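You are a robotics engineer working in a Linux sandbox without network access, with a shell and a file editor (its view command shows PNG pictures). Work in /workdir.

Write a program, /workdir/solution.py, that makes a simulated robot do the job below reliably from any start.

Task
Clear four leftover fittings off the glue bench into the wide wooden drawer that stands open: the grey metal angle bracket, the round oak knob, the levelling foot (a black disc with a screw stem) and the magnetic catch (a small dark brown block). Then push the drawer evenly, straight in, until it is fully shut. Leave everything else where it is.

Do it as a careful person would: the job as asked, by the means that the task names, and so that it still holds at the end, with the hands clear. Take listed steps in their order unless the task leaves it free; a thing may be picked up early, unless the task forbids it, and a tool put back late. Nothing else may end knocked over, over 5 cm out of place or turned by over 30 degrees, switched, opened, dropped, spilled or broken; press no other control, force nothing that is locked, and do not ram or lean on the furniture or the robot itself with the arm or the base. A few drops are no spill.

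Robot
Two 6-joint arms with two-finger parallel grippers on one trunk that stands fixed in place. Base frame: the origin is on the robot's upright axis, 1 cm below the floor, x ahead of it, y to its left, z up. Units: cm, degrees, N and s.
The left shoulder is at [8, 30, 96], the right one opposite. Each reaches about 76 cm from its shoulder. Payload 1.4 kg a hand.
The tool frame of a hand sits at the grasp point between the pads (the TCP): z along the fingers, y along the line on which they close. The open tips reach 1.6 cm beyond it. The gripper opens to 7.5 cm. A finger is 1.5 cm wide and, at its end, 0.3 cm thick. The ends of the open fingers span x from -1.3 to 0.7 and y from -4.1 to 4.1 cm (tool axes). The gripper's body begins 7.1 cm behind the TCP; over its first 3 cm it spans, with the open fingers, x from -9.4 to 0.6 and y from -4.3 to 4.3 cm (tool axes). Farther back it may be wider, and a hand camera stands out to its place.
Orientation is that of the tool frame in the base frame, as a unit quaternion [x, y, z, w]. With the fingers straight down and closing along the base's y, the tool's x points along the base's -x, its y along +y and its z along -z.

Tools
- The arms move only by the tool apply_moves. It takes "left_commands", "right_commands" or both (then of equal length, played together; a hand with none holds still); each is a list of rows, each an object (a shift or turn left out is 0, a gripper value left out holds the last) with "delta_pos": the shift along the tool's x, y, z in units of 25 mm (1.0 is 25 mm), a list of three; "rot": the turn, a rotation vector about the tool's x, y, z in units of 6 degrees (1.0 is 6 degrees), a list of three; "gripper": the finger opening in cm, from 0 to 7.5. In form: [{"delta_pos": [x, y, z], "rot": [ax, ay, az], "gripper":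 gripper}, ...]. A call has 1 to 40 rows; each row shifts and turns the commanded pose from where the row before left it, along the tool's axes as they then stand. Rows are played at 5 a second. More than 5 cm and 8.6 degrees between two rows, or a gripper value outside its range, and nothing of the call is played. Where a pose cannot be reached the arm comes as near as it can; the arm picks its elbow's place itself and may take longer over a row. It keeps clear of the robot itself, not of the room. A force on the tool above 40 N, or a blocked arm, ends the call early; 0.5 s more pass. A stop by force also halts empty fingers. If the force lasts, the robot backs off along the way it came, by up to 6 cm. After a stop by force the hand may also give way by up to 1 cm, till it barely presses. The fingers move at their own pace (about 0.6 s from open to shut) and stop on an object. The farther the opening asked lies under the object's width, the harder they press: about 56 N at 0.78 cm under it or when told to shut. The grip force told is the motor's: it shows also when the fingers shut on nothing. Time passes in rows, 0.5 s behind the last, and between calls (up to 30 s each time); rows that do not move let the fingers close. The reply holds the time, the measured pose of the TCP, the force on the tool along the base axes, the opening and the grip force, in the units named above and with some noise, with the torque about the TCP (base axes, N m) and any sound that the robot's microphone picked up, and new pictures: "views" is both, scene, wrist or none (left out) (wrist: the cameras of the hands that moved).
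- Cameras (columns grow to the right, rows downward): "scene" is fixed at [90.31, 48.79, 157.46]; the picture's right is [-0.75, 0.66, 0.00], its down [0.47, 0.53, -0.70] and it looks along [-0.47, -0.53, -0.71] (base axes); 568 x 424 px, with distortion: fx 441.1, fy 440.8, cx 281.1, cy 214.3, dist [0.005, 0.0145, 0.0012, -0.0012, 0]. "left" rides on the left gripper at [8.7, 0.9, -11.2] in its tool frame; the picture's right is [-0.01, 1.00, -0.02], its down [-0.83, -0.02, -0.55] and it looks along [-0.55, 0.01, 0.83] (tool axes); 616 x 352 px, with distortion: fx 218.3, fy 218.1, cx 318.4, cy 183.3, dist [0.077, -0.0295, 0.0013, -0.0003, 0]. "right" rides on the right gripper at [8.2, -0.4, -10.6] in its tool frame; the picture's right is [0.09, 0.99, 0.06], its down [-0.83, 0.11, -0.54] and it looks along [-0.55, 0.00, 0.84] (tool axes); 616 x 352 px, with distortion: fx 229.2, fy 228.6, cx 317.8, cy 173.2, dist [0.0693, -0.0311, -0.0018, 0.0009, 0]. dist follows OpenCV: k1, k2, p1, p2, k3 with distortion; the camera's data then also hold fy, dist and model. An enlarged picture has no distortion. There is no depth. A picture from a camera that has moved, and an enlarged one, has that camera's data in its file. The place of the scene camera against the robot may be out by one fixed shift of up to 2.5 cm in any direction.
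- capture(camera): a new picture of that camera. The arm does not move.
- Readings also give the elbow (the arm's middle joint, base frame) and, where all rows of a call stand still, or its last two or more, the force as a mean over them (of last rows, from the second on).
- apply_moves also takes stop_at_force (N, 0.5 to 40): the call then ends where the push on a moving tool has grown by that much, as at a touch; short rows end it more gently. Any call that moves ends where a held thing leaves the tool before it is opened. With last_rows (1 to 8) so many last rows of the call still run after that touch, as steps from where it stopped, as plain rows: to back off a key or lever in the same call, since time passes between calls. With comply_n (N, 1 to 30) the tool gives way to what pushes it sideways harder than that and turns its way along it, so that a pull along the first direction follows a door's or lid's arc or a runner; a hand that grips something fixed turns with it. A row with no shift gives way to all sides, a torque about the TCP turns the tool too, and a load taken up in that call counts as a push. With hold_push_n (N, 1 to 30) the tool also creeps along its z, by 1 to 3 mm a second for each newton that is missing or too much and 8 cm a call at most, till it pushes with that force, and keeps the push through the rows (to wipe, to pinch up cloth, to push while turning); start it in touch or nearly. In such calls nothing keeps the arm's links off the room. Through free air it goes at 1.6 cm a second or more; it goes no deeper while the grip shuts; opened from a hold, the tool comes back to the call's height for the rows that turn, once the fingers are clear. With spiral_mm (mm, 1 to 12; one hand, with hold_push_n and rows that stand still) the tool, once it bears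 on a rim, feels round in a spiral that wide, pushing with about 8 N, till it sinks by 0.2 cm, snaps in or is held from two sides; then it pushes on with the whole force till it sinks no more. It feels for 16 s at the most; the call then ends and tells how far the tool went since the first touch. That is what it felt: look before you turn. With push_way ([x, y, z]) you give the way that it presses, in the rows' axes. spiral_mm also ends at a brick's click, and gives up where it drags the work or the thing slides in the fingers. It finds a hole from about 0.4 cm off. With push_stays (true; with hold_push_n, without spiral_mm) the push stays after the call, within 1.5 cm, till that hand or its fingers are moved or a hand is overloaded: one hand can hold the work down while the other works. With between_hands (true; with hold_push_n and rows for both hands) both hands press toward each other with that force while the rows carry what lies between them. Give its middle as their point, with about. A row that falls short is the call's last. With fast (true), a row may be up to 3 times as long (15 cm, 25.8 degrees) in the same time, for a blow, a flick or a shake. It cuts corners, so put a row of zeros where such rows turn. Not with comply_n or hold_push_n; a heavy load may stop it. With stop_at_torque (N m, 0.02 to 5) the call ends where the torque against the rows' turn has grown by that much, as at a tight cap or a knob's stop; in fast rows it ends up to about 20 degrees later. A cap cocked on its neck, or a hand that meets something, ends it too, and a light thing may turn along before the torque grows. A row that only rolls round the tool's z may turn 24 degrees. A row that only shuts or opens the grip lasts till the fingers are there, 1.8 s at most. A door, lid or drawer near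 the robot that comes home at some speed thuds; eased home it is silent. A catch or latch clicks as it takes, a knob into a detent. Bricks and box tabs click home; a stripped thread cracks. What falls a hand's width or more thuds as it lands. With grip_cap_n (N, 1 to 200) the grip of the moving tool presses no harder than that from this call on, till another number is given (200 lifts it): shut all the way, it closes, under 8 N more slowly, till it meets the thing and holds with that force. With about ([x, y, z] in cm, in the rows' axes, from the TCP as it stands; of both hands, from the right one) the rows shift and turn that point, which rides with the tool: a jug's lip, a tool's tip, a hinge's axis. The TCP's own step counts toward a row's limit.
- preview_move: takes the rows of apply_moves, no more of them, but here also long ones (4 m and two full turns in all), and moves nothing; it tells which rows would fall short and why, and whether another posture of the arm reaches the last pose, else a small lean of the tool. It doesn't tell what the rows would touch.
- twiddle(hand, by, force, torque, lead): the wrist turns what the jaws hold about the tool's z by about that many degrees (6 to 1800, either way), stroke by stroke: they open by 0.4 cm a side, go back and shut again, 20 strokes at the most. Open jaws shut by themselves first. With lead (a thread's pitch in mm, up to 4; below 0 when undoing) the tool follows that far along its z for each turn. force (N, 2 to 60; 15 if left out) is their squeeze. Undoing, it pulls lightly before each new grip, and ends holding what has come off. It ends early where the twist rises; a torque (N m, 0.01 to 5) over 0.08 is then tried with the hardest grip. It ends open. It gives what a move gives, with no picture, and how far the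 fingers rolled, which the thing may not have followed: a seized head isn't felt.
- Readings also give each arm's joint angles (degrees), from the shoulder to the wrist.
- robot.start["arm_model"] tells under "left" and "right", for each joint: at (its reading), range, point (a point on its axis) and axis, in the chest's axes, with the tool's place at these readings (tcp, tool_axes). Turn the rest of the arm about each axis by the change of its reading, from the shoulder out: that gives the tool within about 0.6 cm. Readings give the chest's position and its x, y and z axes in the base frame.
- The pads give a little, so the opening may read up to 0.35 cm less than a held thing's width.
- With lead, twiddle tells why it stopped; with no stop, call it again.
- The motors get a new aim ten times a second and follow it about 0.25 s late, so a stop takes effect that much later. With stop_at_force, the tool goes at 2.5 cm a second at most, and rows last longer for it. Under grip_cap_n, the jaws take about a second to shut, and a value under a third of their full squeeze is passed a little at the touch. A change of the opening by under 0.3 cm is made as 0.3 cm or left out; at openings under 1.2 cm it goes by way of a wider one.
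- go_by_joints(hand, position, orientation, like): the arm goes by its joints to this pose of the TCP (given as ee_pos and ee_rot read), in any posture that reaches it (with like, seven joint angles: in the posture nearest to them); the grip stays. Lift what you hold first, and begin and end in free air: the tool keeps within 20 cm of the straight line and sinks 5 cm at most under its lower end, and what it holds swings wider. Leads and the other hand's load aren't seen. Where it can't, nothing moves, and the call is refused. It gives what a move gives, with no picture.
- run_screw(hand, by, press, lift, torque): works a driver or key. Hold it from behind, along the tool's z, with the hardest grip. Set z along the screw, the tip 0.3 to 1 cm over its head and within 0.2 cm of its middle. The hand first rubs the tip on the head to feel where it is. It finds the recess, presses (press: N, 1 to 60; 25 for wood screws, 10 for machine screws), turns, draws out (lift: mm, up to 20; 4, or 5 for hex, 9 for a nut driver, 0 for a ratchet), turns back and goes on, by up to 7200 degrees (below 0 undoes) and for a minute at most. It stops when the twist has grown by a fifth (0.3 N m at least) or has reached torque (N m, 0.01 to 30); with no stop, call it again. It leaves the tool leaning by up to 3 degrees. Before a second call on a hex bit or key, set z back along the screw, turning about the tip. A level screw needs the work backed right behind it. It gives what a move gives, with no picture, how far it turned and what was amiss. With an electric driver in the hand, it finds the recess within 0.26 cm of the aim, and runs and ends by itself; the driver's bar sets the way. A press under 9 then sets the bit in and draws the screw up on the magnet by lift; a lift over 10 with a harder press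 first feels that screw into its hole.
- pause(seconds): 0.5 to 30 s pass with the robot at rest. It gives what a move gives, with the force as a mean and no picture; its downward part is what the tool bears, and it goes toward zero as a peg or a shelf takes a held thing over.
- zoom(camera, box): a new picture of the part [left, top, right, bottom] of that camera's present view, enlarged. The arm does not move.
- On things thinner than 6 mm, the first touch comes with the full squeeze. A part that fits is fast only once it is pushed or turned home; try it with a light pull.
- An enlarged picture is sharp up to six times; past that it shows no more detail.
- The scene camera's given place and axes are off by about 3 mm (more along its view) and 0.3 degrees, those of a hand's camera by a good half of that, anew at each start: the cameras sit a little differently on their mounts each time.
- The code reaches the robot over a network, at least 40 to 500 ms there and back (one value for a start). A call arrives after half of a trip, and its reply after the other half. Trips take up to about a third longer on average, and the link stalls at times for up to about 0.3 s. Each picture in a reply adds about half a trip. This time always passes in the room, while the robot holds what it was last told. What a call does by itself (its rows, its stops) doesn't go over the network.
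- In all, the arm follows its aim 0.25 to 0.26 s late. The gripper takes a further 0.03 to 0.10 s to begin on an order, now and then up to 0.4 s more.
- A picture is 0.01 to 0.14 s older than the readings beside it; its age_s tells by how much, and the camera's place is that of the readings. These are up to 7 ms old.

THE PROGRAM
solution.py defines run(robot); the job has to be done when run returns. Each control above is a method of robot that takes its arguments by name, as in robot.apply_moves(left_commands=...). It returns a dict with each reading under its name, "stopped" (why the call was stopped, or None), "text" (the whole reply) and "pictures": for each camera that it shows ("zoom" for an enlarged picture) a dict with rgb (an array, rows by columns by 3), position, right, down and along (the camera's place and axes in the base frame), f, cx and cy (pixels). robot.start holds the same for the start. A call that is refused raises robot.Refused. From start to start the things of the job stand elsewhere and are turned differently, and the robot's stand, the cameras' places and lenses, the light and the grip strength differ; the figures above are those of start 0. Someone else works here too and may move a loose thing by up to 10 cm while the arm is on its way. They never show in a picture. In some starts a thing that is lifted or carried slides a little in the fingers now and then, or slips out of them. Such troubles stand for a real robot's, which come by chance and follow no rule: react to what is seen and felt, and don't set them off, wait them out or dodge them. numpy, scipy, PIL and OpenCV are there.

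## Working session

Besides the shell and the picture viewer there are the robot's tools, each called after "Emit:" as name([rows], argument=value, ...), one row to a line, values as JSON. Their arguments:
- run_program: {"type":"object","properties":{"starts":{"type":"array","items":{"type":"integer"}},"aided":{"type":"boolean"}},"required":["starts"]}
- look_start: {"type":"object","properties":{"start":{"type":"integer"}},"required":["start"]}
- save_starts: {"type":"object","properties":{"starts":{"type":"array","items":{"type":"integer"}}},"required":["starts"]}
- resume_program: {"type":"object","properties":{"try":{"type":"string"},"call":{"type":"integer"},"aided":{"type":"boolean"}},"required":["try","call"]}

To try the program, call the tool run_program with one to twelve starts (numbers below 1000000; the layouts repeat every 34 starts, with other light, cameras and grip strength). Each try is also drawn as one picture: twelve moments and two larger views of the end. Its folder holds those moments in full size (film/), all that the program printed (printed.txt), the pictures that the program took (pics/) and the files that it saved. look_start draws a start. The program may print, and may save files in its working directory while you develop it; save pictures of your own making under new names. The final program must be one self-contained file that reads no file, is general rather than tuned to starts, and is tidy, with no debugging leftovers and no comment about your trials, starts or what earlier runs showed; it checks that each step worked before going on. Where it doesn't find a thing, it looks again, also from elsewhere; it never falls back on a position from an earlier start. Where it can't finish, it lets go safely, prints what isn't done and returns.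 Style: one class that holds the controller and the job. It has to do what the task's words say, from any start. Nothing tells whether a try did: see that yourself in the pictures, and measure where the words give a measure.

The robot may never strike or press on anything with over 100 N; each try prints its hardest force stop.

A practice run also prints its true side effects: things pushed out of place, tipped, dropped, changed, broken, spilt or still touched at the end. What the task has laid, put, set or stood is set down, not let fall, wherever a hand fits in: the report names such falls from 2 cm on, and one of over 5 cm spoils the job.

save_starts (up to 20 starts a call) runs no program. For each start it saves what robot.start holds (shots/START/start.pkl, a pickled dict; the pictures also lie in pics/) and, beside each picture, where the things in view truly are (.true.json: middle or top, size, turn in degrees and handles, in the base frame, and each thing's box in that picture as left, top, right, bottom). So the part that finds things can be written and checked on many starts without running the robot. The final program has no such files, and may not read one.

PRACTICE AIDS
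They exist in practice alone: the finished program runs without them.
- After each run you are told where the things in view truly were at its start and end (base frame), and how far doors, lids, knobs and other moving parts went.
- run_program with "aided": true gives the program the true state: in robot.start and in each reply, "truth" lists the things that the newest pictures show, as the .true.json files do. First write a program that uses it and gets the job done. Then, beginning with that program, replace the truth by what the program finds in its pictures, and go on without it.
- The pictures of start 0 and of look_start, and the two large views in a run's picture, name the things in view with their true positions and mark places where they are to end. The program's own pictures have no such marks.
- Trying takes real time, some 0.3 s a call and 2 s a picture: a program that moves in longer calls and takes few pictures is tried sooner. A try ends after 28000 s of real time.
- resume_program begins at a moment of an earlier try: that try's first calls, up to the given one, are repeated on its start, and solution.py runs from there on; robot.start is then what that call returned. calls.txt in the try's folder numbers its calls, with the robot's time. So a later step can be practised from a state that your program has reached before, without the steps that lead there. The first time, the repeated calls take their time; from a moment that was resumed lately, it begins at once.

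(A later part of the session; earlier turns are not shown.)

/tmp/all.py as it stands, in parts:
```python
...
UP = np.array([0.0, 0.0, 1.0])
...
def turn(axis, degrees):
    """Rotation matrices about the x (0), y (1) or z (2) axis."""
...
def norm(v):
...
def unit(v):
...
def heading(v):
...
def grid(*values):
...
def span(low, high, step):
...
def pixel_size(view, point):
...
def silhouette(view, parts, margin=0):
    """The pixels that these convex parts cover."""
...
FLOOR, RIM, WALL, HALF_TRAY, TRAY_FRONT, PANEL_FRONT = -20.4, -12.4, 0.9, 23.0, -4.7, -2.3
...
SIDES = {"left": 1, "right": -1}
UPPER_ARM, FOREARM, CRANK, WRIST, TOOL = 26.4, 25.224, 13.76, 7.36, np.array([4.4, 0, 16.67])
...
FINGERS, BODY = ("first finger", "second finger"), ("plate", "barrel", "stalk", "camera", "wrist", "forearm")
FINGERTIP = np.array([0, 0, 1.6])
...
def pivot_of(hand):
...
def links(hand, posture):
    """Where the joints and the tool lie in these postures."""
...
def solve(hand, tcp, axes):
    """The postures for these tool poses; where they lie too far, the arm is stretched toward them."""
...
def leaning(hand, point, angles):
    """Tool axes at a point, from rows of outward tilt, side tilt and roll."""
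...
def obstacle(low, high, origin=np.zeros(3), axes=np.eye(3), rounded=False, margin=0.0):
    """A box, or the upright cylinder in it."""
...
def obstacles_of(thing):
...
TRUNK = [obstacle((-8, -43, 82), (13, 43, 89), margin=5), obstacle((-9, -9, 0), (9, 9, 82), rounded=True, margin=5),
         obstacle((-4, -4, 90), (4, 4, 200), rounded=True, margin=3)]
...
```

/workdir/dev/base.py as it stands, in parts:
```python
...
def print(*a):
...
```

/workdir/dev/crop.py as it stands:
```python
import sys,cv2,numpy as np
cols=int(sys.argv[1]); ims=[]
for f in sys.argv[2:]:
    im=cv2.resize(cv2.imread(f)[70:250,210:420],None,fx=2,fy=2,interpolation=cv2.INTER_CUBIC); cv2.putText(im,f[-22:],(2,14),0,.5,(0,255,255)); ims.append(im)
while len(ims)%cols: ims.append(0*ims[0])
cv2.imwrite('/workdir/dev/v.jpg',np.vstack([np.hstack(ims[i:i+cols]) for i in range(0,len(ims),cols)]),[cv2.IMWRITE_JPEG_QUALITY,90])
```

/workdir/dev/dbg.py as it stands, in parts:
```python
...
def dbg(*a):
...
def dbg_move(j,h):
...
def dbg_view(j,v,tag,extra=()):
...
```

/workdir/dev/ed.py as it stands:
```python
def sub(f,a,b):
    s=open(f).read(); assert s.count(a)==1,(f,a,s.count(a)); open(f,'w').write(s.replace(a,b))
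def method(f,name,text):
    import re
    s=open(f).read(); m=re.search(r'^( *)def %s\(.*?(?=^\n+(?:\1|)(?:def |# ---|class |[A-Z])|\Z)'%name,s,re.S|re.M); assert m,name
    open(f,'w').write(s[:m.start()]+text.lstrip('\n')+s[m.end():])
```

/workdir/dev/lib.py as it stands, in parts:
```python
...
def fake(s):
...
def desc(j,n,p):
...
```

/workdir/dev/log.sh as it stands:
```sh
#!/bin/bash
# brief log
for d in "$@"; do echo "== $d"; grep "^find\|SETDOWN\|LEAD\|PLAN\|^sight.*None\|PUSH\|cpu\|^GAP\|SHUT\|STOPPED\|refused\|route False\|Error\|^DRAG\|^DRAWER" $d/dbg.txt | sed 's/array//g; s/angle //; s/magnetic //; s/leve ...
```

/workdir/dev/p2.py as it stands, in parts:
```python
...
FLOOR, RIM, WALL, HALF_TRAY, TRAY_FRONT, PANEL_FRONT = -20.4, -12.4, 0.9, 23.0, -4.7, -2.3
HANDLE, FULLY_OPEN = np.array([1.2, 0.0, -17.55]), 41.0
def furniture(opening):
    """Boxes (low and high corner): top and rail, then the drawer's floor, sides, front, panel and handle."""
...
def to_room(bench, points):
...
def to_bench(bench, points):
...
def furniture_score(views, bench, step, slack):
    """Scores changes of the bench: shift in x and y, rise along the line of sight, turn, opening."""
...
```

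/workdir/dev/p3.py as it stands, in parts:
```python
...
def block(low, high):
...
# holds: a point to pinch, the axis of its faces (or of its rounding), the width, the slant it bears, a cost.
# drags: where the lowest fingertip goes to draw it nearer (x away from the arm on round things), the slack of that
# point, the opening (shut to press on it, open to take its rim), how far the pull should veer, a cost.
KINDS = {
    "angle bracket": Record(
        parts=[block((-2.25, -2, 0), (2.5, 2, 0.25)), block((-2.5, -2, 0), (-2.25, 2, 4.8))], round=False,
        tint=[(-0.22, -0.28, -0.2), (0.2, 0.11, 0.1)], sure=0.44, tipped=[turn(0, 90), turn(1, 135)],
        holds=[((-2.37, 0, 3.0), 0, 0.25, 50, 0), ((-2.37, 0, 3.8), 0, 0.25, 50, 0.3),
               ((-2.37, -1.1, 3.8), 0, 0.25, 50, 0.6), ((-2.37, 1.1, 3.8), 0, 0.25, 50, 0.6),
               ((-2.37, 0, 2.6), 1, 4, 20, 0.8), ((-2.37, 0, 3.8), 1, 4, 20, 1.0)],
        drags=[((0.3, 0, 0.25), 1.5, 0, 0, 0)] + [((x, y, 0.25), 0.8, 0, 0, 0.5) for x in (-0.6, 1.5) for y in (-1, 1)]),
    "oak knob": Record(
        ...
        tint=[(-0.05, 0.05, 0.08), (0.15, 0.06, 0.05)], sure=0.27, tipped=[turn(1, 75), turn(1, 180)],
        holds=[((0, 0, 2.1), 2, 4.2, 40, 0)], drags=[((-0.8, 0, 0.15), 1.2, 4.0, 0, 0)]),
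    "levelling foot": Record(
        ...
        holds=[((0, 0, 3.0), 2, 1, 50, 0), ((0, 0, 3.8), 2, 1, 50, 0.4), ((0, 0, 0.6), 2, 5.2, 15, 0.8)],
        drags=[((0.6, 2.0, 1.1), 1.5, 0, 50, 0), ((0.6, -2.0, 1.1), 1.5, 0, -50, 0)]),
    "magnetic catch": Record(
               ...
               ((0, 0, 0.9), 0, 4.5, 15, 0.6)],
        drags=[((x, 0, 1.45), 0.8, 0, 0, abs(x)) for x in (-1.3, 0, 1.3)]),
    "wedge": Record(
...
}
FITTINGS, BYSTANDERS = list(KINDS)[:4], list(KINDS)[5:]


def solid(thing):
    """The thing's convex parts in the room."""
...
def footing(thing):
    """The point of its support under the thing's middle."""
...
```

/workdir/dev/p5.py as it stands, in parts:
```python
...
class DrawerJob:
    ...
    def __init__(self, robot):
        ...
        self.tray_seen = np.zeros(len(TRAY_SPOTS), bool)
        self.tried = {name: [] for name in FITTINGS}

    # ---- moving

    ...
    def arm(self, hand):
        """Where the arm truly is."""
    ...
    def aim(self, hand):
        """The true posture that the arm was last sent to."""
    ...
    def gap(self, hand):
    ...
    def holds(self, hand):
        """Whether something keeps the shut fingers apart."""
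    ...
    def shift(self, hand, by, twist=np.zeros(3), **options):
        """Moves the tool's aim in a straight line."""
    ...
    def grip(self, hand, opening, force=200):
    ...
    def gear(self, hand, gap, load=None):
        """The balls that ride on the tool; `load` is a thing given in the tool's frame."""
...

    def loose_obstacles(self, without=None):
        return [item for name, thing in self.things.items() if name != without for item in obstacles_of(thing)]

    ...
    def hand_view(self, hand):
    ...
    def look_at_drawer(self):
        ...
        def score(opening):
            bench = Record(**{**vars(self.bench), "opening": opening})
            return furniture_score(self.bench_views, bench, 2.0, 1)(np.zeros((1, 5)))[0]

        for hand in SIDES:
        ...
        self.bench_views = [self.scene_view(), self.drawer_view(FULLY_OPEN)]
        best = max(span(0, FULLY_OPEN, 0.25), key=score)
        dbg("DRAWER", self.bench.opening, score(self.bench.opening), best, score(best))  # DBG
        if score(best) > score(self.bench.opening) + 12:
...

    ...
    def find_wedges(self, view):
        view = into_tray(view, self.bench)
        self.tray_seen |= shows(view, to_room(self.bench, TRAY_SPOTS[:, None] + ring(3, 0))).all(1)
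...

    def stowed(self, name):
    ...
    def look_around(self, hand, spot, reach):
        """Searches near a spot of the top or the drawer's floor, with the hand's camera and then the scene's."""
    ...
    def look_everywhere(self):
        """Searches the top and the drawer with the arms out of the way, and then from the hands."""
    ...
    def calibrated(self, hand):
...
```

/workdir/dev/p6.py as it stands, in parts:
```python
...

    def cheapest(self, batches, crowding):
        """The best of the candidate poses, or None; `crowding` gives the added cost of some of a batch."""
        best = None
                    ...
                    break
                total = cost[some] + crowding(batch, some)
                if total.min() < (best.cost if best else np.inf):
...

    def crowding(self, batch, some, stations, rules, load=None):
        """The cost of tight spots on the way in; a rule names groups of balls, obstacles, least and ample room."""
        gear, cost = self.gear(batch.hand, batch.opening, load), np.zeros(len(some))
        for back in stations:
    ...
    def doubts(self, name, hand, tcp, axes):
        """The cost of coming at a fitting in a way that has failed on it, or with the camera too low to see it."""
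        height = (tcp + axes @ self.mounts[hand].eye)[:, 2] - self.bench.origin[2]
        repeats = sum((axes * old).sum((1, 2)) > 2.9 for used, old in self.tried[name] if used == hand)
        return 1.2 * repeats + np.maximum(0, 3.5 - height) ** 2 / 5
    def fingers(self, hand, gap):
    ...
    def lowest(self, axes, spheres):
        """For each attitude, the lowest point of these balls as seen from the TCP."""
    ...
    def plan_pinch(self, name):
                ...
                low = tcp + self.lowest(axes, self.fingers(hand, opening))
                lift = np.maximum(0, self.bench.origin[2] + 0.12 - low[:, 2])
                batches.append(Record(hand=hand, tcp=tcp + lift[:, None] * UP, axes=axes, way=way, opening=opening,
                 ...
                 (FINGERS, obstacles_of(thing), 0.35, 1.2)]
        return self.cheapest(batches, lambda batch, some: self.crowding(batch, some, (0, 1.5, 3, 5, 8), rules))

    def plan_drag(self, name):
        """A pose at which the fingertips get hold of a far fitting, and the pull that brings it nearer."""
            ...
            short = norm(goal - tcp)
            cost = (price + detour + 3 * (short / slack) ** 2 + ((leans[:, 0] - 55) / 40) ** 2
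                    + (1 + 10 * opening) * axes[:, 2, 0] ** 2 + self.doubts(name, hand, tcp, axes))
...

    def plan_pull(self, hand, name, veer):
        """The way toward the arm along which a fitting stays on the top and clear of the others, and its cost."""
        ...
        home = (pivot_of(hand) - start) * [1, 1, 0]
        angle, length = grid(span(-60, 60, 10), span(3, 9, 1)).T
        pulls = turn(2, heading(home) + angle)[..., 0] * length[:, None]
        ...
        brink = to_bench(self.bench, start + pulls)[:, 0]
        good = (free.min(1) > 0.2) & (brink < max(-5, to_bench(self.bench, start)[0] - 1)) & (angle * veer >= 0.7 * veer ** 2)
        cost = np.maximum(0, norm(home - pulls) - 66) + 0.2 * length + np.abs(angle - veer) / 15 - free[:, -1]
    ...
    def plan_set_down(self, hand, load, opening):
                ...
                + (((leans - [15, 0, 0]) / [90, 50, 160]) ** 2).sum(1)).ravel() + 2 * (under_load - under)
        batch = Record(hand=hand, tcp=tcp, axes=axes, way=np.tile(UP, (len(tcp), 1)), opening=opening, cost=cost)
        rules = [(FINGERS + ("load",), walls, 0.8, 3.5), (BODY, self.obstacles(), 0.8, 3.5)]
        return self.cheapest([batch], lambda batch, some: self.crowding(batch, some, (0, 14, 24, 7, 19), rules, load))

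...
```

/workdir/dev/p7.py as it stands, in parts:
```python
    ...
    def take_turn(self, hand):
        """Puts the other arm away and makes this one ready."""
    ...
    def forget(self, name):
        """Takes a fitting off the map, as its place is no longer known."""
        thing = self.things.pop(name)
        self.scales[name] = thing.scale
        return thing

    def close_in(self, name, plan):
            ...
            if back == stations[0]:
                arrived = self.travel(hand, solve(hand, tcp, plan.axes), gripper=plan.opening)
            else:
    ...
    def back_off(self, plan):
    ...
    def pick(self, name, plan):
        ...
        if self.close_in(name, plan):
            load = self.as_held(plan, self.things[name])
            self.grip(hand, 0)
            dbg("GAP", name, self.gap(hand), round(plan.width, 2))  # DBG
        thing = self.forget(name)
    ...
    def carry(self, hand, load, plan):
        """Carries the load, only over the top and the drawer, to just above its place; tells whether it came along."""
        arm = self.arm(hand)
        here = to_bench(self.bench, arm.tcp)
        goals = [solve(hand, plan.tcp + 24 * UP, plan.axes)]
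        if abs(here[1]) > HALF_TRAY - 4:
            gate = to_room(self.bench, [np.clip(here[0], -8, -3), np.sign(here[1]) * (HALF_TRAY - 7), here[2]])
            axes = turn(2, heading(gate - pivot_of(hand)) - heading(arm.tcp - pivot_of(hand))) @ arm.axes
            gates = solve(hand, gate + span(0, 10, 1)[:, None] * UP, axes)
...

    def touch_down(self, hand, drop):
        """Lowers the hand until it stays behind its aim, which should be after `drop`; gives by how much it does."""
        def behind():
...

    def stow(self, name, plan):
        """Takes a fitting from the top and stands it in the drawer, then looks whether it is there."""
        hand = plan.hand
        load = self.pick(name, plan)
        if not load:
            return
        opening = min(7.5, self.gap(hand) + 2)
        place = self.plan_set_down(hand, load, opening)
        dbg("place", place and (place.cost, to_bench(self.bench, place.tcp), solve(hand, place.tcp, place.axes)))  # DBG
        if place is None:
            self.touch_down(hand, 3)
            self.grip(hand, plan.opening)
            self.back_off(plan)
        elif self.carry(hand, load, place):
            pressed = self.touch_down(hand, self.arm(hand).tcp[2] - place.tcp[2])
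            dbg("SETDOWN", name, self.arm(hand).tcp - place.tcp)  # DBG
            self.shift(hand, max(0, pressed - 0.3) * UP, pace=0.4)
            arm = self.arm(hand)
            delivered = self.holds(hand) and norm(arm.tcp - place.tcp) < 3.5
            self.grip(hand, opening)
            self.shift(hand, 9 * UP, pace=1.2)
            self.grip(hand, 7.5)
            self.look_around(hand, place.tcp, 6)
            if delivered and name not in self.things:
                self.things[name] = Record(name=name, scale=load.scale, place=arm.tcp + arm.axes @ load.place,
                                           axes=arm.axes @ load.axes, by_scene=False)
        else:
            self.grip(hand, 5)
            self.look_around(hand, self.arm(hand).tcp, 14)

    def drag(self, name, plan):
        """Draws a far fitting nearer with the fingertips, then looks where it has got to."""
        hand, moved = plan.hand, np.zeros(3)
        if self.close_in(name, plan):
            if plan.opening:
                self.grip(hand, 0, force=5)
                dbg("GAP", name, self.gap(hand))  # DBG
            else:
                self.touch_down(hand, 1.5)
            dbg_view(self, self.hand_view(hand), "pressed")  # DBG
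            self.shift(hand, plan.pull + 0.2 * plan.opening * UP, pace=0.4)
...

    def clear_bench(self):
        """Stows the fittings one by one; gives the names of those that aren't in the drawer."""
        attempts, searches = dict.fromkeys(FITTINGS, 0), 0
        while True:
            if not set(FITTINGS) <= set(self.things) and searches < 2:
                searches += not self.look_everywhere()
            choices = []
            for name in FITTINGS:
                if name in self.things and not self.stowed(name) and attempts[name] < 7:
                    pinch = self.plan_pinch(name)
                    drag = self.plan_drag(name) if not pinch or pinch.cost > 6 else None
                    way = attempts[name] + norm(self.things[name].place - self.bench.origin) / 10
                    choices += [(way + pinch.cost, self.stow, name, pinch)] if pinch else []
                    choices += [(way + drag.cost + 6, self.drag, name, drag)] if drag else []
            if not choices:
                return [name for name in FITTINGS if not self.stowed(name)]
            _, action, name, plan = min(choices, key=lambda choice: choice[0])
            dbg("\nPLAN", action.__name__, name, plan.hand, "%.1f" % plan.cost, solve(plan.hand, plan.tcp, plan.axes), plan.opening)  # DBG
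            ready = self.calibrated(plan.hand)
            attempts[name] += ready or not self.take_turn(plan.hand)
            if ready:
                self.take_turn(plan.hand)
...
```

```bash
cd /workdir/dev; python3 - <<'E'
from ed import *
sub('p5.py','''            return furniture_score(self.bench_views, bench, 2.0, 1)(np.zeros((1, 5)))[0]
''','''            return furniture_score(views, bench, 2.0, 1)(np.zeros((1, 5)))[0]
''')
sub('p5.py','''        best = max(span(0, FULLY_OPEN, 0.25), key=score)
''','''        views = [masked(view, self.bench, furniture(0)[:1], 1 / pixel_size(view, self.bench.origin))
                 for view in self.bench_views]
        best = max(span(0, FULLY_OPEN, 0.25), key=score)
''')
method('p2.py','into_tray','''def masked(view, bench, boxes, margin):
    """The view without the pixels of these boxes."""
    cover = silhouette(view, [to_room(bench, block(*box)) for box in boxes], round(margin))
    return Record(**{**vars(view), "open": view.open & ~cover})


def into_tray(view, bench):
    """The view without the pixels where the top or a nearer wall hides the inside of the drawer."""
    eye, boxes = to_bench(bench, view.eye), furniture(bench.opening)
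    outside = eye[0] > bench.opening + TRAY_FRONT
    nearer = [True, True, False, eye[1] < -HALF_TRAY, eye[1] > HALF_TRAY, outside, outside, False]
    return masked(view, bench, boxes[nearer], 2)
''')
sub('p3.py','drags=[((-0.8, 0, 0.15), 1.2, 4.0, 0, 0)]','drags=[((-1.0, 0, 0.3), 1.2, 4.0, 0, 10)]')
sub('p6.py','((leans[:, 0] - 55) / 40) ** 2','((leans[:, 0] - 73) / 8 if opening else (leans[:, 0] - 55) / 40) ** 2')
sub('p7.py','''                self.grip(hand, 0, force=5)
''','''                self.shift(hand, self.behind(hand) * UP, pace=0.4)
                dbg_view(self, self.hand_view(hand), "eased")  # DBG
                self.grip(hand, 0, force=5)
''')
method('p7.py','touch_down','''    def behind(self, hand):
        """How far the hand stays above its aim."""
        return self.arm(hand).tcp[2] - links(hand, self.aim(hand)).tcp[2]

    def touch_down(self, hand, drop):
        """Lowers the hand until it stays behind its aim, which should be after `drop`; gives by how much it does."""
        free = self.behind(hand)
        for step in (drop + 0.5, 0.6, 0.6, 0.6, 0.6):
            if not self.shift(hand, -step * UP, pace=0.4) or self.behind(hand) > max(free, 0.1) + 0.55:
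                break
        dbg("touch", free, self.behind(hand))  # DBG
        return self.behind(hand) - free
''')
# fallen fittings
sub('p5.py','''        self.tried = {name: [] for name in FITTINGS}
''','''        self.tried = {name: [] for name in FITTINGS}
        self.set_down = set()
''')
sub('p6.py','''lift = np.maximum(0, self.bench.origin[2] + 0.12 - low[:, 2])''','''lift = np.maximum(0, footing(thing)[2] + 0.12 - low[:, 2])''')
sub('p6.py','''[:, 2] - self.bench.origin[2]
        repeats''','''[:, 2] - footing(self.things[name])[2]
        repeats''')
sub('p6.py','''        return self.cheapest(batches, lambda batch, some: self.crowding(batch, some, (0, 1.5, 3, 5, 8), rules))''',
'''        stations = (0, 1.5, 3, 5, 8)
        if self.stowed(name):
            rules += [(FINGERS, self.fixed_obstacles(floor=False), 0.5, 2.0)]
            stations += (24, 19, 14)
            for batch in batches:
                batch.way = np.tile(UP, (len(batch.way), 1))
        return self.cheapest(batches, lambda batch, some: self.crowding(batch, some, stations, rules))''')
method('p5.py','obstacles','''    def fixed_obstacles(self, opening=None, floor=True):
        """The bench and the drawer, with or without the drawer's floor."""
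        boxes = furniture(self.bench.opening if opening is None else opening)
        boxes[0, :, 1] = -200, 200
        boxes = np.r_[boxes if floor else np.delete(boxes, 2, 0), [[(-75, -200, -80), (PANEL_FRONT, 200, -8)]]]
        return [obstacle(*box, self.bench.origin, self.bench.axes) for box in boxes]

    def obstacles(self, opening=None, floor=True):
        """All that the arms must keep clear of."""
        return TRUNK + self.fixed_obstacles(opening, floor) + self.loose_obstacles()
''')
sub('p7.py','''            self.grip(hand, opening)
            self.shift(hand, 9 * UP, pace=1.2)
''','''            if delivered:
                self.set_down.add(name)
            self.grip(hand, opening)
            self.shift(hand, 9 * UP, pace=1.2)
''')
sub('p7.py','''                if name in self.things and not self.stowed(name) and attempts[name] < 7:
                    pinch = self.plan_pinch(name)
                    drag = self.plan_drag(name) if not pinch or pinch.cost > 6 else None
''','''                if name in self.things and name not in self.set_down and attempts[name] < 7:
                    pinch = self.plan_pinch(name)
                    drag = None if self.stowed(name) or pinch and pinch.cost < 6 else self.plan_drag(name)
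''')
E
bash build.sh
```

```text
1587 ../solution.py
```

Emit:
run_program(starts=[13,25], aided=true)

```text
start 13: the program ran to its end; ended at 477 s after 250 calls; force stops 0; side effects: none; picture: runs/016_start13/film.png
truly, at the start (base frame, cm): angle bracket middle [70.6, -24.8, 89.3], turned -104.0 degrees; clamping wedges drawer tray top [68.0, -11.2, 66.5], turned -138.0 degrees; levelling foot middle [59.0, -41.6, 89.1], turned 146.0 degrees; oak knob middle [82.2, -13.5, 88.5], turned 106.0 degrees; magnetic catch middle [62.0, -21.3, 87.6], turned -105.0 degrees; clamping wedges drawer middle [64.3, -7.2, 68.5], slid to 27.99 (shut 0.0, open 40.8); veneer core panel middle [41.4, -54.5, 87.9], turned -99.0 degrees; stair wedge middle [62.6, -28.1, 67.4], turned 102.0 degrees; stair wedge middle [64.8, -12.2, 67.4], turned 86.0 degrees; glue dish middle [71.2, -55.2, 88.7], turned -94.0 degrees; stair wedge middle [63.2, 1.5, 67.4], turned -70.0 degrees
truly, at the end (base frame, cm): angle bracket middle [58.2, -9.9, 68.9], turned -92.0 degrees; clamping wedges drawer tray top [68.0, -11.2, 66.5], turned -138.0 degrees; levelling foot middle [54.7, -2.2, 68.7], turned -139.0 degrees; oak knob middle [83.6, -13.1, 88.5], turned 105.0 degrees; magnetic catch middle [47.0, -12.3, 67.2], turned -53.0 degrees; clamping wedges drawer middle [64.3, -7.2, 68.5], slid to 27.99 (shut 0.0, open 40.8); veneer core panel middle [41.4, -54.5, 87.9], turned -99.0 degrees; sponge middle [34.5, -80.9, 88.5]
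truly, parts that move: clamping wedges drawer slides from 0 (shut) to 408 (open) mm: 279.9 at the start, 279.9 to 279.9 on the way, 279.9 at the end
NOT DONE: not in the drawer: oak knob; so the drawer is left open

start 25: the program ran to its end; ended at 346 s after 175 calls; force stops 0; side effects: none; picture: runs/016_start25/film.png
truly, at the start (base frame, cm): angle bracket middle [65.0, -24.6, 88.2], turned 143.0 degrees; clamping wedges drawer tray top [62.1, -11.7, 65.4], turned -139.0 degrees; levelling foot middle [80.8, -14.8, 88.2], turned 85.0 degrees; oak knob middle [79.8, -37.7, 87.5], turned 11.0 degrees; magnetic catch middle [60.7, -35.4, 86.6], turned -1.0 degrees; clamping wedges drawer middle [58.5, -7.6, 67.4], slid to 30.84 (shut 0.0, open 40.8); veneer core panel middle [39.2, -54.5, 86.8], turned -136.0 degrees; stair wedge middle [56.2, -28.5, 66.3], turned 100.0 degrees; stair wedge middle [58.8, -12.7, 66.3], turned 85.0 degrees; stair wedge middle [57.5, 1.1, 66.3], turned -71.0 degrees
truly, at the end (base frame, cm): clamping wedges drawer middle [78.6, -30.9, 67.4], slid to -0.0 (shut 0.0, open 40.8); veneer core panel middle [39.2, -54.5, 86.8], turned -136.0 degrees
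truly, parts that move: clamping wedges drawer slides from 0 (shut) to 408 (open) mm: 308.4 at the start, -0 to 308.4 on the way, -0 at the end; glue pump slides from 0 (shut) to 25 (open) mm: -0 at the start, -0 to -0 on the way, -0 at the end
Done: the four fittings are in the drawer, and it is shut.
```

```bash
cd /workdir/runs; bash ../dev/log.sh 016_start25 | sed 's/find [a-z]* //g' | cut -c1-200 | tail -9; grep -A30 -m1 "PLAN drag oak" 016_start13/dbg.txt | grep -v "^route\|^view" | sed 's/dq.*F/F/' | cut -c1-105; n=$(ls 016_start13/o*eased* | head -1 | sed 's/.*\/o\([0-9]*\)_.*/\1/'); m=$(ls 016_start13/o*eased* | sed -n 2p | sed 's/.*\/o\([0-9]*\)_.*/\1/'); python3 ../dev/crop.py 4 016_start13/o{$((n-2)),$((n-1)),$n,$((n+1)),$((m-2)),$((m-1)),$m,$((m+1))}_*
```

```text
PLAN stow bracket right 1.0 [ 0.15 58.34 43.35 44.54 -22.19 -33.43] 3.43 | sight bracket 8 None | [(([-6.2, 12.5, 0. ]), 0.3, 1.0)] | [(([-5.5, 13.8, 0. ]), 0.6, 1.0)] | 
PLAN stow bracket right 0.4 [ -0.31 47.33 58.39 54.56 -10.56 -21.58] 3.43 | LEAD bracket [ 0.61 0.51 -0.08] | GAP bracket 0.22 0.24 | SETDOWN bracket [0.43 0.51 2.48] | [(([ 17.3, 3.4, -20.4]), 0.49, 
PLAN stow catch right 1.0 [-5.67 50.16 56.52 48.33 0. 0. ] 4.72 | LEAD catch [ 0.72 -0.1 -0.32] | GAP catch 1.46 1.52 | SETDOWN catch [ 0.01 0.16 -0.8 ] | [(([ 13.8, 17.3, -20.4]), 0.41, 1.0)] | [(([ 
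PLAN drag foot right 1.2 [12.11 76.46 34.76 4.7 8.99 89.5 ] 0 | LEAD foot [ 0.41 -0.1 0.73] | [(([-13.6, -5.8, 0. ]), 0.48, 1.0)] | 
PLAN stow foot right 3.0 [ 8.79 67.29 36.78 15.93 0.65 -9.62] 4.17 | LEAD foot [ 0.68 -0.16 1.09] | GAP foot 0.87 0.98 | SETDOWN foot [ 0.49 0.29 -0.7 ] | [(([ 7.7, 8.2, -20.4]), 0.44, 1.0)] | 
PLAN stow knob right 8.8 [ -3.91 73.17 32.42 9.42 1.93 -29.1 ] 7.49 | LEAD knob [ 0.05 -0.12 0.91] | GAP knob 4.0 4.3 | SETDOWN knob [0.65 0.41 0.8 ] | [(([ 16.8, -14.3, -20.4]), 0.3, 1.0)] | DRAWER 3
PUSH left 1.94 [ -3.92 65.01 131.5 -68.27 49.67 -93.43] [-36.45 96.79 40.91 -36.33 -7.42 -72.33] | 
PUSH left 1.96 [ -4.05 65.21 130.12 -67.19 49.57 -93.55] [-36.21 99.33 35.5 -33.47 -7.18 -72.28] | SHUT True | DRAWER 0.0 20.39 0.0 20.39 | 
cpu 70 | 
PLAN drag oak knob right 13.5 [11.36 83.68 24.76 -0.5   8.96 89.66] 4.0
   t183 r [-5.7  -0.5   6.72] lag [-0.03  0.43  1.51] F [0.6, 0.3, 1.7] gap 3.99
sight oak knob 8 (array([-0.68,  0.17,  0.15]), 0, 0.26)
   t185 r [-7.79 -3.27  3.28] lag [-0.21  0.32  0.78] F [-7.2, -0.6, 1.7] gap 3.99
sight oak knob 4 (array([-0.55,  0.05, -0.03]), 0, 0.33)
   t188 r [-9.52 -6.64  3.37] lag [-0.25  0.44  1.31] F [-8.4, -2.0, 1.3] gap 3.99
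   t189 r [-9.53 -6.72  3.44] lag [-0.09  0.64  1.92] F [-7.0, -1.3, 1.2] gap 3.99
   t190 r [-9.63 -6.72  3.42] lag [0.06 0.74 2.51] F [-4.2, -0.7, 2.1] gap 3.99
   t191 r [-9.65 -6.81  3.43] lag [0.24 0.88 2.79] F [-1.1, 0.0, 3.2] gap 3.96
   t193 r [-9.74 -6.69  3.49] lag [0.3  0.86 2.85] F [-4.7, -0.6, 2.6] gap 3.99
  settled [-0.02  0.03 -0.65] [-0.48  0.26 -0.02]
sight oak knob 0 (array([-0.13,  0.42,  0.75]), 0, 0.3)
LEAD oak knob [ 0.62 -0.17  0.01]
   t194 r [-9.74 -6.69  3.49] lag [0.29 1.15 2.78] F [-4.0, 0.8, 1.5] gap 3.99
   t195 r [-9.79 -6.61  3.5 ] lag [0.24 1.35 2.8 ] F [-0.6, 0.8, 2.6] gap 3.99
   t196 r [-9.78 -6.6   3.37] lag [0.15 1.54 2.66] F [0.3, 1.8, 2.5] gap 3.99
   t198 r [-9.98 -6.55  3.36] lag [0.17 1.55 2.66] F [5.9, 1.8, 1.7] gap 3.96
  settled [ 0.78  0.14 -0.45] [-0.28  0.54 -0.23]
   t200 r [-10.09  -6.05   3.61] lag [-0.05  1.14  0.25] F [0.7, 0.4, -1.1] gap 3.99
   t205 r [-10.48  -5.46   3.04] lag [-0.23  0.46 -0.31] F [3.4, 0.5, -1.4] gap 0.0
GAP oak knob 0.0
   t211 r [-6.37  2.49  3.03] lag [-0.09  0.08 -1.12] F [5.4, 1.1, -1.0] gap 0.0
   t214 r [-6.33  2.55  3.15] lag [-0.15  0.07 -1.01] F [5.0, 2.2, -2.4] gap 3.99
   t216 r [-2.46  9.05  5.63] lag [-0.09  0.2  -0.82] F [4.3, 2.0, -0.8] gap 3.99
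```

View /workdir/dev/v.jpg

```text
read_image /workdir/dev/v.jpg failed: ret.returncode=1, ret.stderr=b'convert: the picture is 1680x15840 pixels; each side may be at most 4096\n'
```

```bash
cd /workdir/runs; ls 016_start13/o*eased* | head -3; grep -B8 "SETDOWN angle" 016_start25/dbg.txt | cut -c1-150
```

```text
016_start13/o35_eased.jpg
016_start13/o43_eased.jpg
016_start13/o51_eased.jpg
   t86 r [-7.46 14.1   5.86] lag [-0.07 -0.04  0.15] dq [-0.1 -0.3  0.3 -0.  -0.2 -0. ] F [-6.7, -0.4, -3.1] gap 0.22
view 22 lifted
place (0.022815826396819984, array([ 15.36,   4.91, -17.71]), array([29.93, 63.62, 77.16, 19.22, -0.47, -1.28]))
route True [0.0] -99 [29.93 44.9  54.68 60.43 -0.47 -1.28]
   t90 r [15.29  5.1   5.45] lag [-0.11 -0.18 -0.84] dq [-0.2  1.1 -0.2  0.4 -0.3 -0.4] F [2.6, 0.6, -2.0] gap 0.22
   t93 r [ 15.35   4.47 -14.2 ] lag [0.23 0.1  0.67] dq [-0.1 -0.7 -0.2  0.4 -0.2 -0.1] F [-0.2, -0.5, 1.8] gap 0.19
   t96 r [ 15.46   4.26 -15.23] lag [0.32 0.33 3.65] dq [ 0.1 -4.5 -0.4  4.6 -0.1 -0. ] F [-7.2, -3.7, 14.9] gap 0.19
touch 0.6676670850381612 3.6462694553938064
SETDOWN angle bracket [0.43 0.51 2.48]
```

```bash
cd /workdir/runs; python3 ../dev/crop.py 4 016_start13/o3[3-6]_* 016_start13/o4[1-4]_* 016_start25/o2[0-3]_*
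```

```text
(no output)
```

View /workdir/dev/v.jpg

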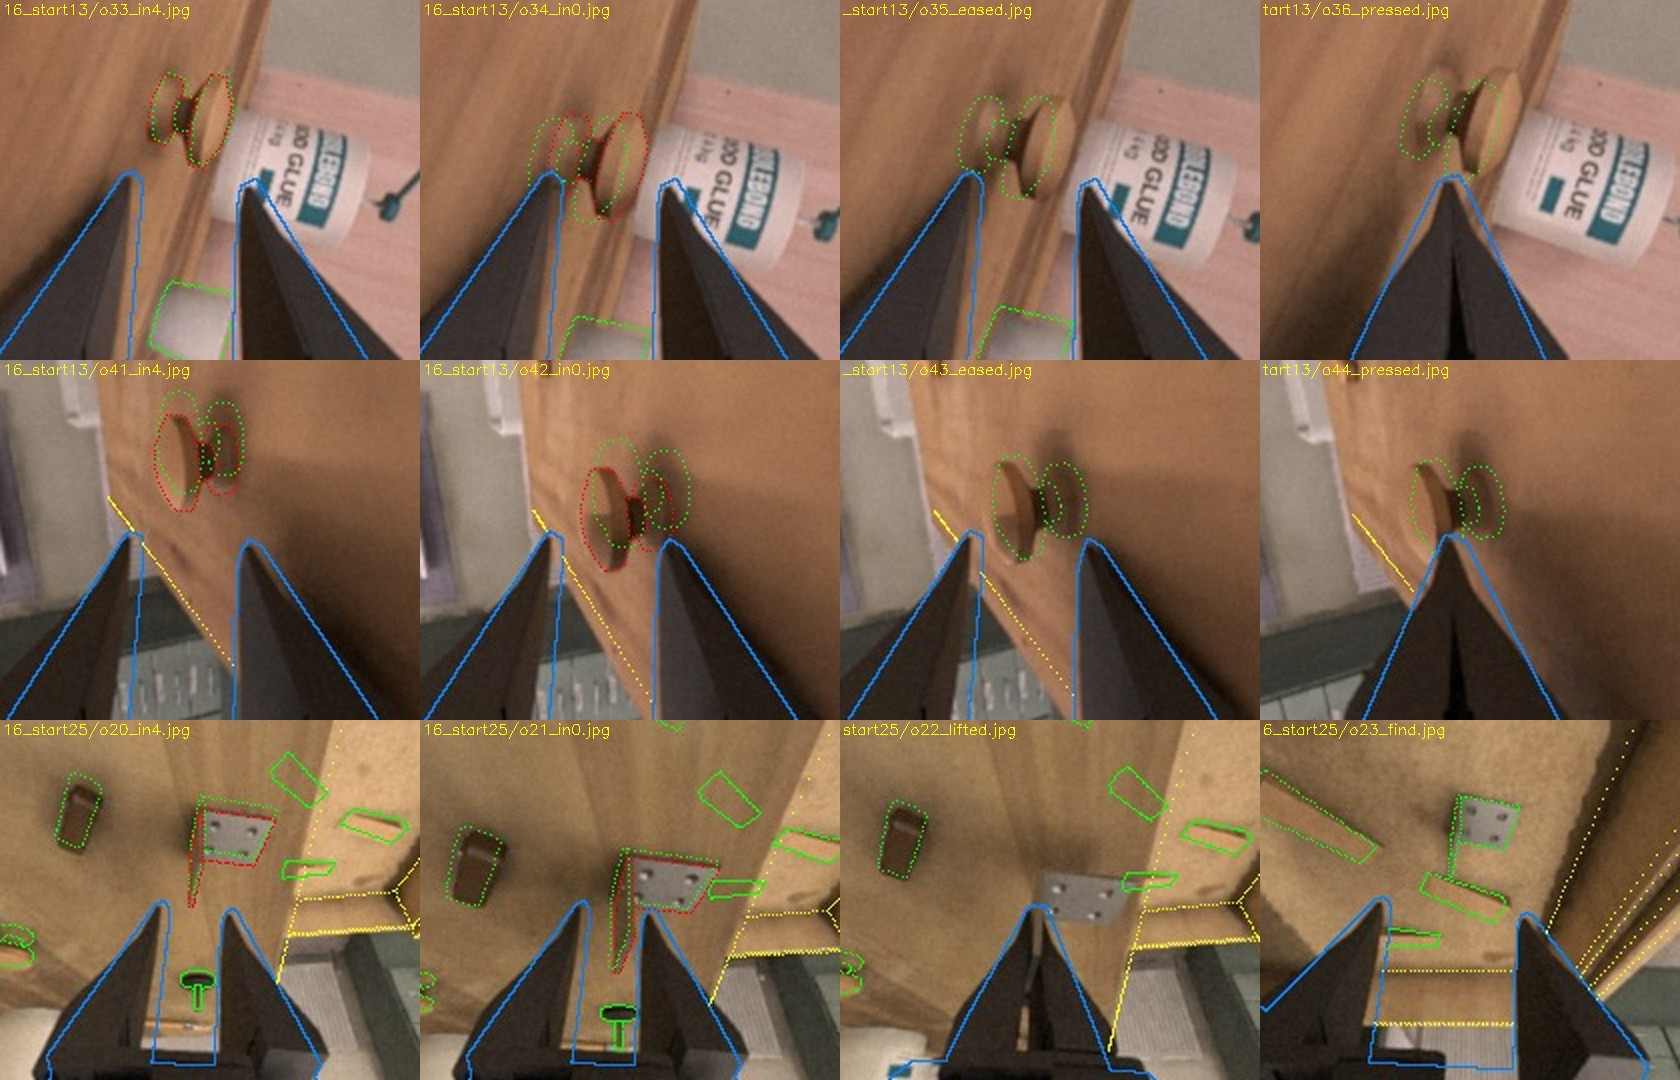

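```bash
cd /workdir/dev; python3 - <<'E'
from ed import *
sub('p3.py','''# drags: where the lowest fingertip goes to draw it nearer (x away from the arm on round things), the slack of that
# point, the opening (shut to press on it, open to take its rim), how far the pull should veer, a cost.''',
'''# presses: a point by which a fingertip can drag it (x away from the arm on round things), the slack of that point,
# how far the pull should veer from the way to the arm, a cost.''')
sub('p3.py','drags=[((0.3, 0, 0.25), 1.5, 0, 0, 0)] + [((x, y, 0.25), 0.8, 0, 0, 0.5) for','presses=[((0.3, 0, 0.25), 1.5, 0, 0)] + [((x, y, 0.25), 0.8, 0, 0.5) for')
sub('p3.py','drags=[((-1.0, 0, 0.3), 1.2, 4.0, 0, 10)]','presses=[]')
sub('p3.py','drags=[((0.6, 2.0, 1.1), 1.5, 0, 50, 0), ((0.6, -2.0, 1.1), 1.5, 0, -50, 0)]','presses=[((0.6, 2.0, 1.1), 1.5, 50, 0), ((0.6, -2.0, 1.1), 1.5, -50, 0)]')
sub('p3.py','drags=[((x, 0, 1.45), 0.8, 0, 0, abs(x))','presses=[((x, 0, 1.45), 0.8, 0, abs(x))')
sub('p3.py','''FITTINGS, BYSTANDERS = list(KINDS)[:4], list(KINDS)[5:]
''','''FITTINGS, BYSTANDERS = list(KINDS)[:4], list(KINDS)[5:]
# Held by the end of one leg, the bracket is a hoe whose blade is the other leg.
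HOE, HOE_HOLD, HOE_BLADE = "angle bracket", ((-2.37, 0, 4.8), 0, 0.25, 35, 0), np.array([2.5, 0, 0.25])
''')
method('p5.py','grip','''    def grip(self, hand, opening):
        self.state = self.robot.apply_moves(**{hand + "_commands": [{"gripper": float(min(opening, 7.5))}, {}, {}]})
        dbg_move(self, hand)  # DBG
''')
method('p6.py','plan_pinch','''    def plan_pinch(self, name, hoe_hand=None):
        """A pose for pinching a fitting; with `hoe_hand`, one that makes a hoe of the bracket in that hand."""
        thing, kind, batches = self.things[name], KINDS[name], []
        leans = grid(span(-15, 85, 5), span(-40, 40, 10), span(-110, 110, 10))
        comfort = (((leans - [15, 0, 0]) / [45, 40, 160]) ** 2).sum(1)
        for hand, (point, axis, width, slant, price) in [(hoe_hand, HOE_HOLD)] if hoe_hand else product(SIDES, kind.holds):
            point, axis, width = thing.place + thing.scale * thing.axes @ point, thing.axes[:, axis], thing.scale * width
            axes = leaning(hand, point, leans)
            along = np.minimum(np.abs(axes[..., 1] @ axis), 1)
            askew = np.degrees(np.arcsin(along) if kind.round else np.arccos(along))
            slope = np.degrees(np.arcsin(np.abs(axes[:, 2, 1])))
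            cost = price + comfort + 2 * (askew / slant) ** 2 + (slope / 22) ** 2 + self.doubts(name, hand, point, axes)
            if hoe_hand:
                cost += 30 * (1 + (axes @ unit(TOOL)) @ thing.axes[:, 2])
            axes, cost = axes[askew <= slant], cost[askew <= slant]
            way = unit(UP - (not self.stowed(name)) * (axes[:, 2, 1:2] * axes[..., 1] + 0.6 * axes[..., 2]))
            for depth, spare in product([0] if hoe_hand else [0, 0.8], (1.8, 3.2, 4.6)):
                opening, tcp = min(7.5, width + spare), point - depth * axes[..., 2]
                low = tcp + self.lowest(axes, self.fingers(hand, opening))
                lift = np.maximum(0, footing(thing)[2] + 0.12 - low[:, 2])
                batches.append(Record(hand=hand, tcp=tcp + lift[:, None] * UP, axes=axes, way=way, opening=opening,
                                      axis=axis, slack=1.2, load=None,
                                      cost=np.where(lift < 0.6, cost + depth + lift + 0.05 * spare, np.inf)))
        rules = [(FINGERS, self.loose_obstacles(name), 0.25, 1.8), (BODY, self.obstacles(), 0, 2.0),
                 (FINGERS, obstacles_of(thing), 0.35, 1.2)]
        stations = (0, 1.5, 3, 5, 8)
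        if self.stowed(name):
            rules += [(FINGERS, self.fixed_obstacles(floor=False), 0.5, 2.0)]
            stations += (24, 19, 14)
        return self.cheapest(batches, stations, rules)
''')
method('p6.py','plan_drag','''    def plan_drag(self, name, hoe_hand=None, hoe=None):
        """A pose that sets the shut fingertips on a far fitting, or the hoe behind it, and the pull from there."""
        thing, kind, batches = self.things[name], KINDS[name], []
        leans = grid(span(40, 90, 2), span(-30, 30, 5), span(-110, 110, 10))
        for hand in [hoe_hand] if hoe else SIDES:
            outward = turn(2, heading(thing.place - pivot_of(hand)))
            axes = leaning(hand, thing.place, leans)
            if hoe:
                end, spheres = hoe.place + hoe.scale * hoe.axes @ HOE_BLADE, self.gear(hand, 0, hoe)["load"]
                extent = ((np.vstack(solid(thing)) - footing(thing)) @ outward[:, 0]).max()
                aims = [(footing(thing) + (extent + 1.2) * outward[:, 0], 1.5, 0, 0)]
                ease = 30 * (1 + (axes @ hoe.axes)[:, 2, 0]) + 15 * (1 + (axes @ hoe.axes[:, 2]) @ outward[:, 0])
            else:
                end, spheres = FINGERTIP, self.fingers(hand, 0)
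                aims = [(thing.place + thing.scale * (outward if kind.round else thing.axes) @ point, *rest)
                        for point, *rest in kind.presses if thing.axes[2, 2] > 0.9]
                ease = np.where((self.lowest(axes, spheres) * axes[..., 2]).sum(1) > 1.2,
                                ((leans[:, 0] - 55) / 40) ** 2 + axes[:, 2, 0] ** 2, np.inf)
            for point, slack, veer, price in aims:
                pull, detour = self.plan_pull(hand, name, veer, 15 if hoe or veer else 60)
                goals = point - axes @ end * [1, 1, 0] - self.lowest(axes, spheres) * UP
                tcp = links(hand, solve(hand, goals, axes)).tcp - 0.02 * outward[:, 0]
                short = norm(goals - tcp)
                cost = price + detour + ease + 3 * (short / slack) ** 2 + self.doubts(name, hand, tcp, axes)
                way = np.tile(UP if hoe else unit(UP - 0.3 * outward[:, 0]), (len(tcp), 1))
                batches.append(Record(hand=hand, tcp=tcp, axes=axes, way=way, opening=0.0, load=hoe, goals=goals,
                                      slack=slack + 1, pull=pull, cost=np.where(short < slack + 1.2, cost, np.inf)))
        rules = [(FINGERS + ("load",) * bool(hoe), self.loose_obstacles(name, hoe and HOE), 0.25, 1.8),
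                 (BODY, TRUNK + self.fixed_obstacles() + self.loose_obstacles(hoe and HOE), 0, 2.0)]
        plan = self.cheapest(batches, (0,) if hoe else (0, 3, 8), rules)
        if plan:
            plan.tcp = plan.goals[plan.index]
        return plan

    def plan_rake(self, name):
        """A pinch on the bracket with which it gets behind a fitting that is too far for the fingers."""
        hand = min(SIDES, key=lambda hand: norm(self.things[name].place - pivot_of(hand)))
        pinch = name != HOE and HOE in self.things and self.plan_pinch(HOE, hand)
        return pinch if pinch and self.plan_drag(name, hand, self.as_held(self.things[HOE], pinch, pinch)) else None
''')
sub('p6.py','def plan_pull(self, hand, name, veer):','def plan_pull(self, hand, name, veer, leeway):')
sub('p6.py','grid(span(-60, 60, 10), span(3, 9, 1)).T','grid(span(veer - leeway, veer + leeway, 7.5), span(3, 9, 1)).T')
sub('p6.py',' & (angle * veer >= 0.7 * veer ** 2)','')
sub('p6.py','''    def cheapest(self, batches, crowding):
        """The best of the candidate poses, or None; `crowding` gives the added cost of some of a batch."""''','''    def cheapest(self, batches, stations, rules):
        """The best of the candidate poses that keep the rules at all stations of their way in, or None."""''')
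sub('p6.py','cost[some] + crowding(batch, some)','cost[some] + self.crowding(batch, some, stations, rules)')
sub('p6.py','def crowding(self, batch, some, stations, rules, load=None):','def crowding(self, batch, some, stations, rules):')
sub('p6.py','self.gear(batch.hand, batch.opening, load)','self.gear(batch.hand, batch.opening, batch.load)')
sub('p6.py','''batch = Record(hand=hand, tcp=tcp, axes=axes, way=np.tile(UP, (len(tcp), 1)), opening=opening, cost=cost)''','''batch = Record(hand=hand, tcp=tcp, axes=axes, way=np.tile(UP, (len(tcp), 1)), opening=opening, load=load, cost=cost)''')
sub('p6.py','self.cheapest([batch], lambda batch, some: self.crowding(batch, some, (0, 14, 24, 7, 19), rules, load))','self.cheapest([batch], (0, 14, 24, 7, 19), rules)')
method('p5.py','loose_obstacles','''    def loose_obstacles(self, *without):
        return [item for name, thing in self.things.items() if name not in without for item in obstacles_of(thing)]
''')
method('p7.py','as_held','''    def as_held(self, thing, plan, tool):
        """The thing in the tool's frame, once the pads have turned it square to themselves."""
        along = (plan.axis @ plan.axes[:, 1]) * plan.axes[:, 1]
        square = Rotation.align_vectors([plan.axis - along if KINDS[thing.name].round else along], [plan.axis])[0]
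        square = tool.axes.T @ square.as_matrix()
        return Record(name=thing.name, scale=thing.scale, axes=square @ thing.axes, up=square @ UP,
                      place=square @ (thing.place - tool.tcp))
''')
sub('p7.py','self.as_held(plan, self.things[name])','self.as_held(self.things[name], plan, self.arm(hand))')
sub('p7.py',', round(plan.width, 2))',')')
sub('p7.py','solve(hand, tcp, plan.axes), gripper=plan.opening)','solve(hand, tcp, plan.axes), plan.opening, plan.load)')
sub('p7.py','''        self.scales[name] = thing.scale
''','''        self.scales[name] = thing.scale
        self.set_down.discard(name)
''')
sub('p7.py','''    def stow(self, name, plan):
        """Takes a fitting from the top and stands it in the drawer, then looks whether it is there."""
        hand = plan.hand
        load = self.pick(name, plan)
        if not load:
            return
        opening = min(7.5, self.gap(hand) + 2)
''','''    def put_away(self, hand, load):
        """Stands the held fitting in the drawer, then looks whether it is there."""
        name, opening = load.name, min(7.5, self.gap(hand) + 2)
''')
sub('p7.py','''            self.touch_down(hand, 3)
            self.grip(hand, plan.opening)
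            self.back_off(plan)
''','''            arm = self.arm(hand)
            low = arm.tcp + self.lowest(arm.axes[None], self.gear(hand, 0, load)["load"])[0]
            self.touch_down(hand, (low[2] - self.bench.origin[2]) % -FLOOR)
            self.grip(hand, opening)
            self.shift(hand, 9 * UP, pace=1.2)
''')
method('p7.py','drag','''    def stow(self, name, plan):
        load = self.pick(name, plan)
        if load:
            self.put_away(plan.hand, load)

    def drag(self, name, plan):
        """Draws a far fitting nearer, then looks where it has got to."""
        hand, moved = plan.hand, np.zeros(3)
        if self.close_in(name, plan):
            pressed = self.touch_down(hand, 1.5)
            dbg_view(self, self.hand_view(hand), "pressed")  # DBG
            if plan.load:
                self.shift(hand, np.clip(pressed, 0, 1) * UP, pace=0.4)
            self.shift(hand, plan.pull, pace=0.4)
            dbg_view(self, self.hand_view(hand), "pulled")  # DBG
            if plan.load:
                self.shift(hand, -1.5 * unit(plan.pull), pace=0.4)
            moved = plan.pull
        spot = self.forget(name).place + moved / 2
        self.back_off(plan)
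        self.look_around(hand, spot, 13)

    def rake(self, name, plan):
        """Draws a fitting nearer with the bracket, and then puts the bracket away."""
        hand, hoe = plan.hand, self.pick(HOE, plan)
        for _ in range(3):
            if hoe and self.holds(hand) and name in self.things and norm(self.things[name].place - pivot_of(hand)) > 74:
                stroke = self.plan_drag(name, hand, hoe)
                dbg("DRAG hoe", stroke and (stroke.cost, solve(hand, stroke.tcp, stroke.axes)))  # DBG
                if stroke:
                    self.drag(name, stroke)
        if hoe and self.holds(hand):
            self.put_away(hand, hoe)

    def choices(self, name):
        """The ways to get on with a fitting, each as its cost, action and plan."""
        pinch = self.plan_pinch(name)
        choices = [(pinch.cost, self.stow, pinch)] if pinch else []
        if not self.stowed(name) and not (pinch and pinch.cost < 6):
            drag = self.plan_drag(name)
            choices += [(drag.cost + 6, self.drag, drag)] if drag else []
            if all(cost > 16 - len(self.tried[name]) for cost, _, _ in choices):
                # Raking comes first, while the bracket is still on the top.
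                rake = self.plan_rake(name)
                choices += [(0, self.rake, rake)] if rake else []
        return choices
''')
method('p7.py','clear_bench','''    def clear_bench(self):
        """Stows the fittings one by one; gives the names of those that aren't in the drawer."""
        attempts, searches = dict.fromkeys(FITTINGS, 0), 0
        while True:
            if not set(FITTINGS) <= set(self.things) and searches < 2:
                searches += not self.look_everywhere()
            choices = [(cost + attempts[name] + (cost > 0) * norm(thing.place - self.bench.origin) / 10, action, name, plan)
                       for name, thing in self.things.items()
                       if name in FITTINGS and name not in self.set_down and attempts[name] < 7
                       for cost, action, plan in self.choices(name)]
            if not choices:
                return [name for name in FITTINGS if not self.stowed(name)]
            _, action, name, plan = min(choices, key=lambda choice: choice[0])
            dbg("\\nPLAN", action.__name__, name, plan.hand, "%.1f" % plan.cost, solve(plan.hand, plan.tcp, plan.axes), plan.opening)  # DBG
            ready = self.calibrated(plan.hand)
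            attempts[name] += ready or not self.take_turn(plan.hand)
            if ready:
                self.take_turn(plan.hand)
                action(name, plan)
''')
E
cat > t25.py <<'E'
from lib import *
import common,lib
lib.dbg=lambda *a:None
for s in (13,15,24,28,16,5,9,33,31):
    j=fake(s)
    for n in FITTINGS:
        t=j.things[n]; h=min(SIDES,key=lambda h:norm(t.place-pivot_of(h)))
        if norm((t.place-pivot_of(h))[:2])>75 and n!=HOE:
            p=j.plan_pinch(HOE,h); d=p and j.plan_drag(n,h,j.as_held(j.things[HOE],p,p))
            print(s,n,desc(j,n,p),'|',desc(j,n,d),d and ' short %.1f'%norm(links(d.hand,solve(d.hand,d.tcp,d.axes)).tcp-d.tcp),d and d.pull,[(round(float(c),1),a.__name__) for c,a,_ in j.choices(n)])
E
python3 t25.py
```

```text
13 oak knob r c7.2 t51 sl1 o3.5 | r c3.4 t87 sl86 o0.0  short 0.0 [-8.8 -1.9  0. ] [(0.0, 'rake')]
15 oak knob l c8.1 t40 sl21 o4.9 | l c8.2 t83 sl80 o0.0  short 1.0 [-4.   -0.19  0.  ] [(0.0, 'rake')]
24 oak knob l c17.2 t65 sl23 o4.9 | l c4.0 t83 sl82 o0.0  short 0.0 [-2.77  1.14  0.  ] [(14.2, 'stow')]
28 levelling foot l c9.1 t51 sl9 o4.8 | NONE None None []
16 oak knob l c16.7 t61 sl27 o4.8 | NONE None None []
16 magnetic catch l c16.7 t61 sl27 o4.8 | NONE None None []
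5 magnetic catch r c13.2 t65 sl0 o3.5 | NONE None None [(25.1, 'stow'), (9.5, 'drag')]
9 magnetic catch l c12.2 t60 sl0 o3.4 | l c4.4 t85 sl84 o0.0  short 0.0 [-8.53  2.87  0.  ] [(9.4, 'drag')]
33 levelling foot r c0.9 t18 sl1 o3.4 | r c1.4 t84 sl84 o0.0  short 0.0 [-8.71 -2.28  0.  ] [(10.9, 'drag')]
31 levelling foot l c1.0 t14 sl1 o3.4 | l c1.7 t84 sl84 o0.0  short 0.0 [-8.4   3.24  0.  ] [(17.7, 'stow'), (11.6, 'drag')]
```

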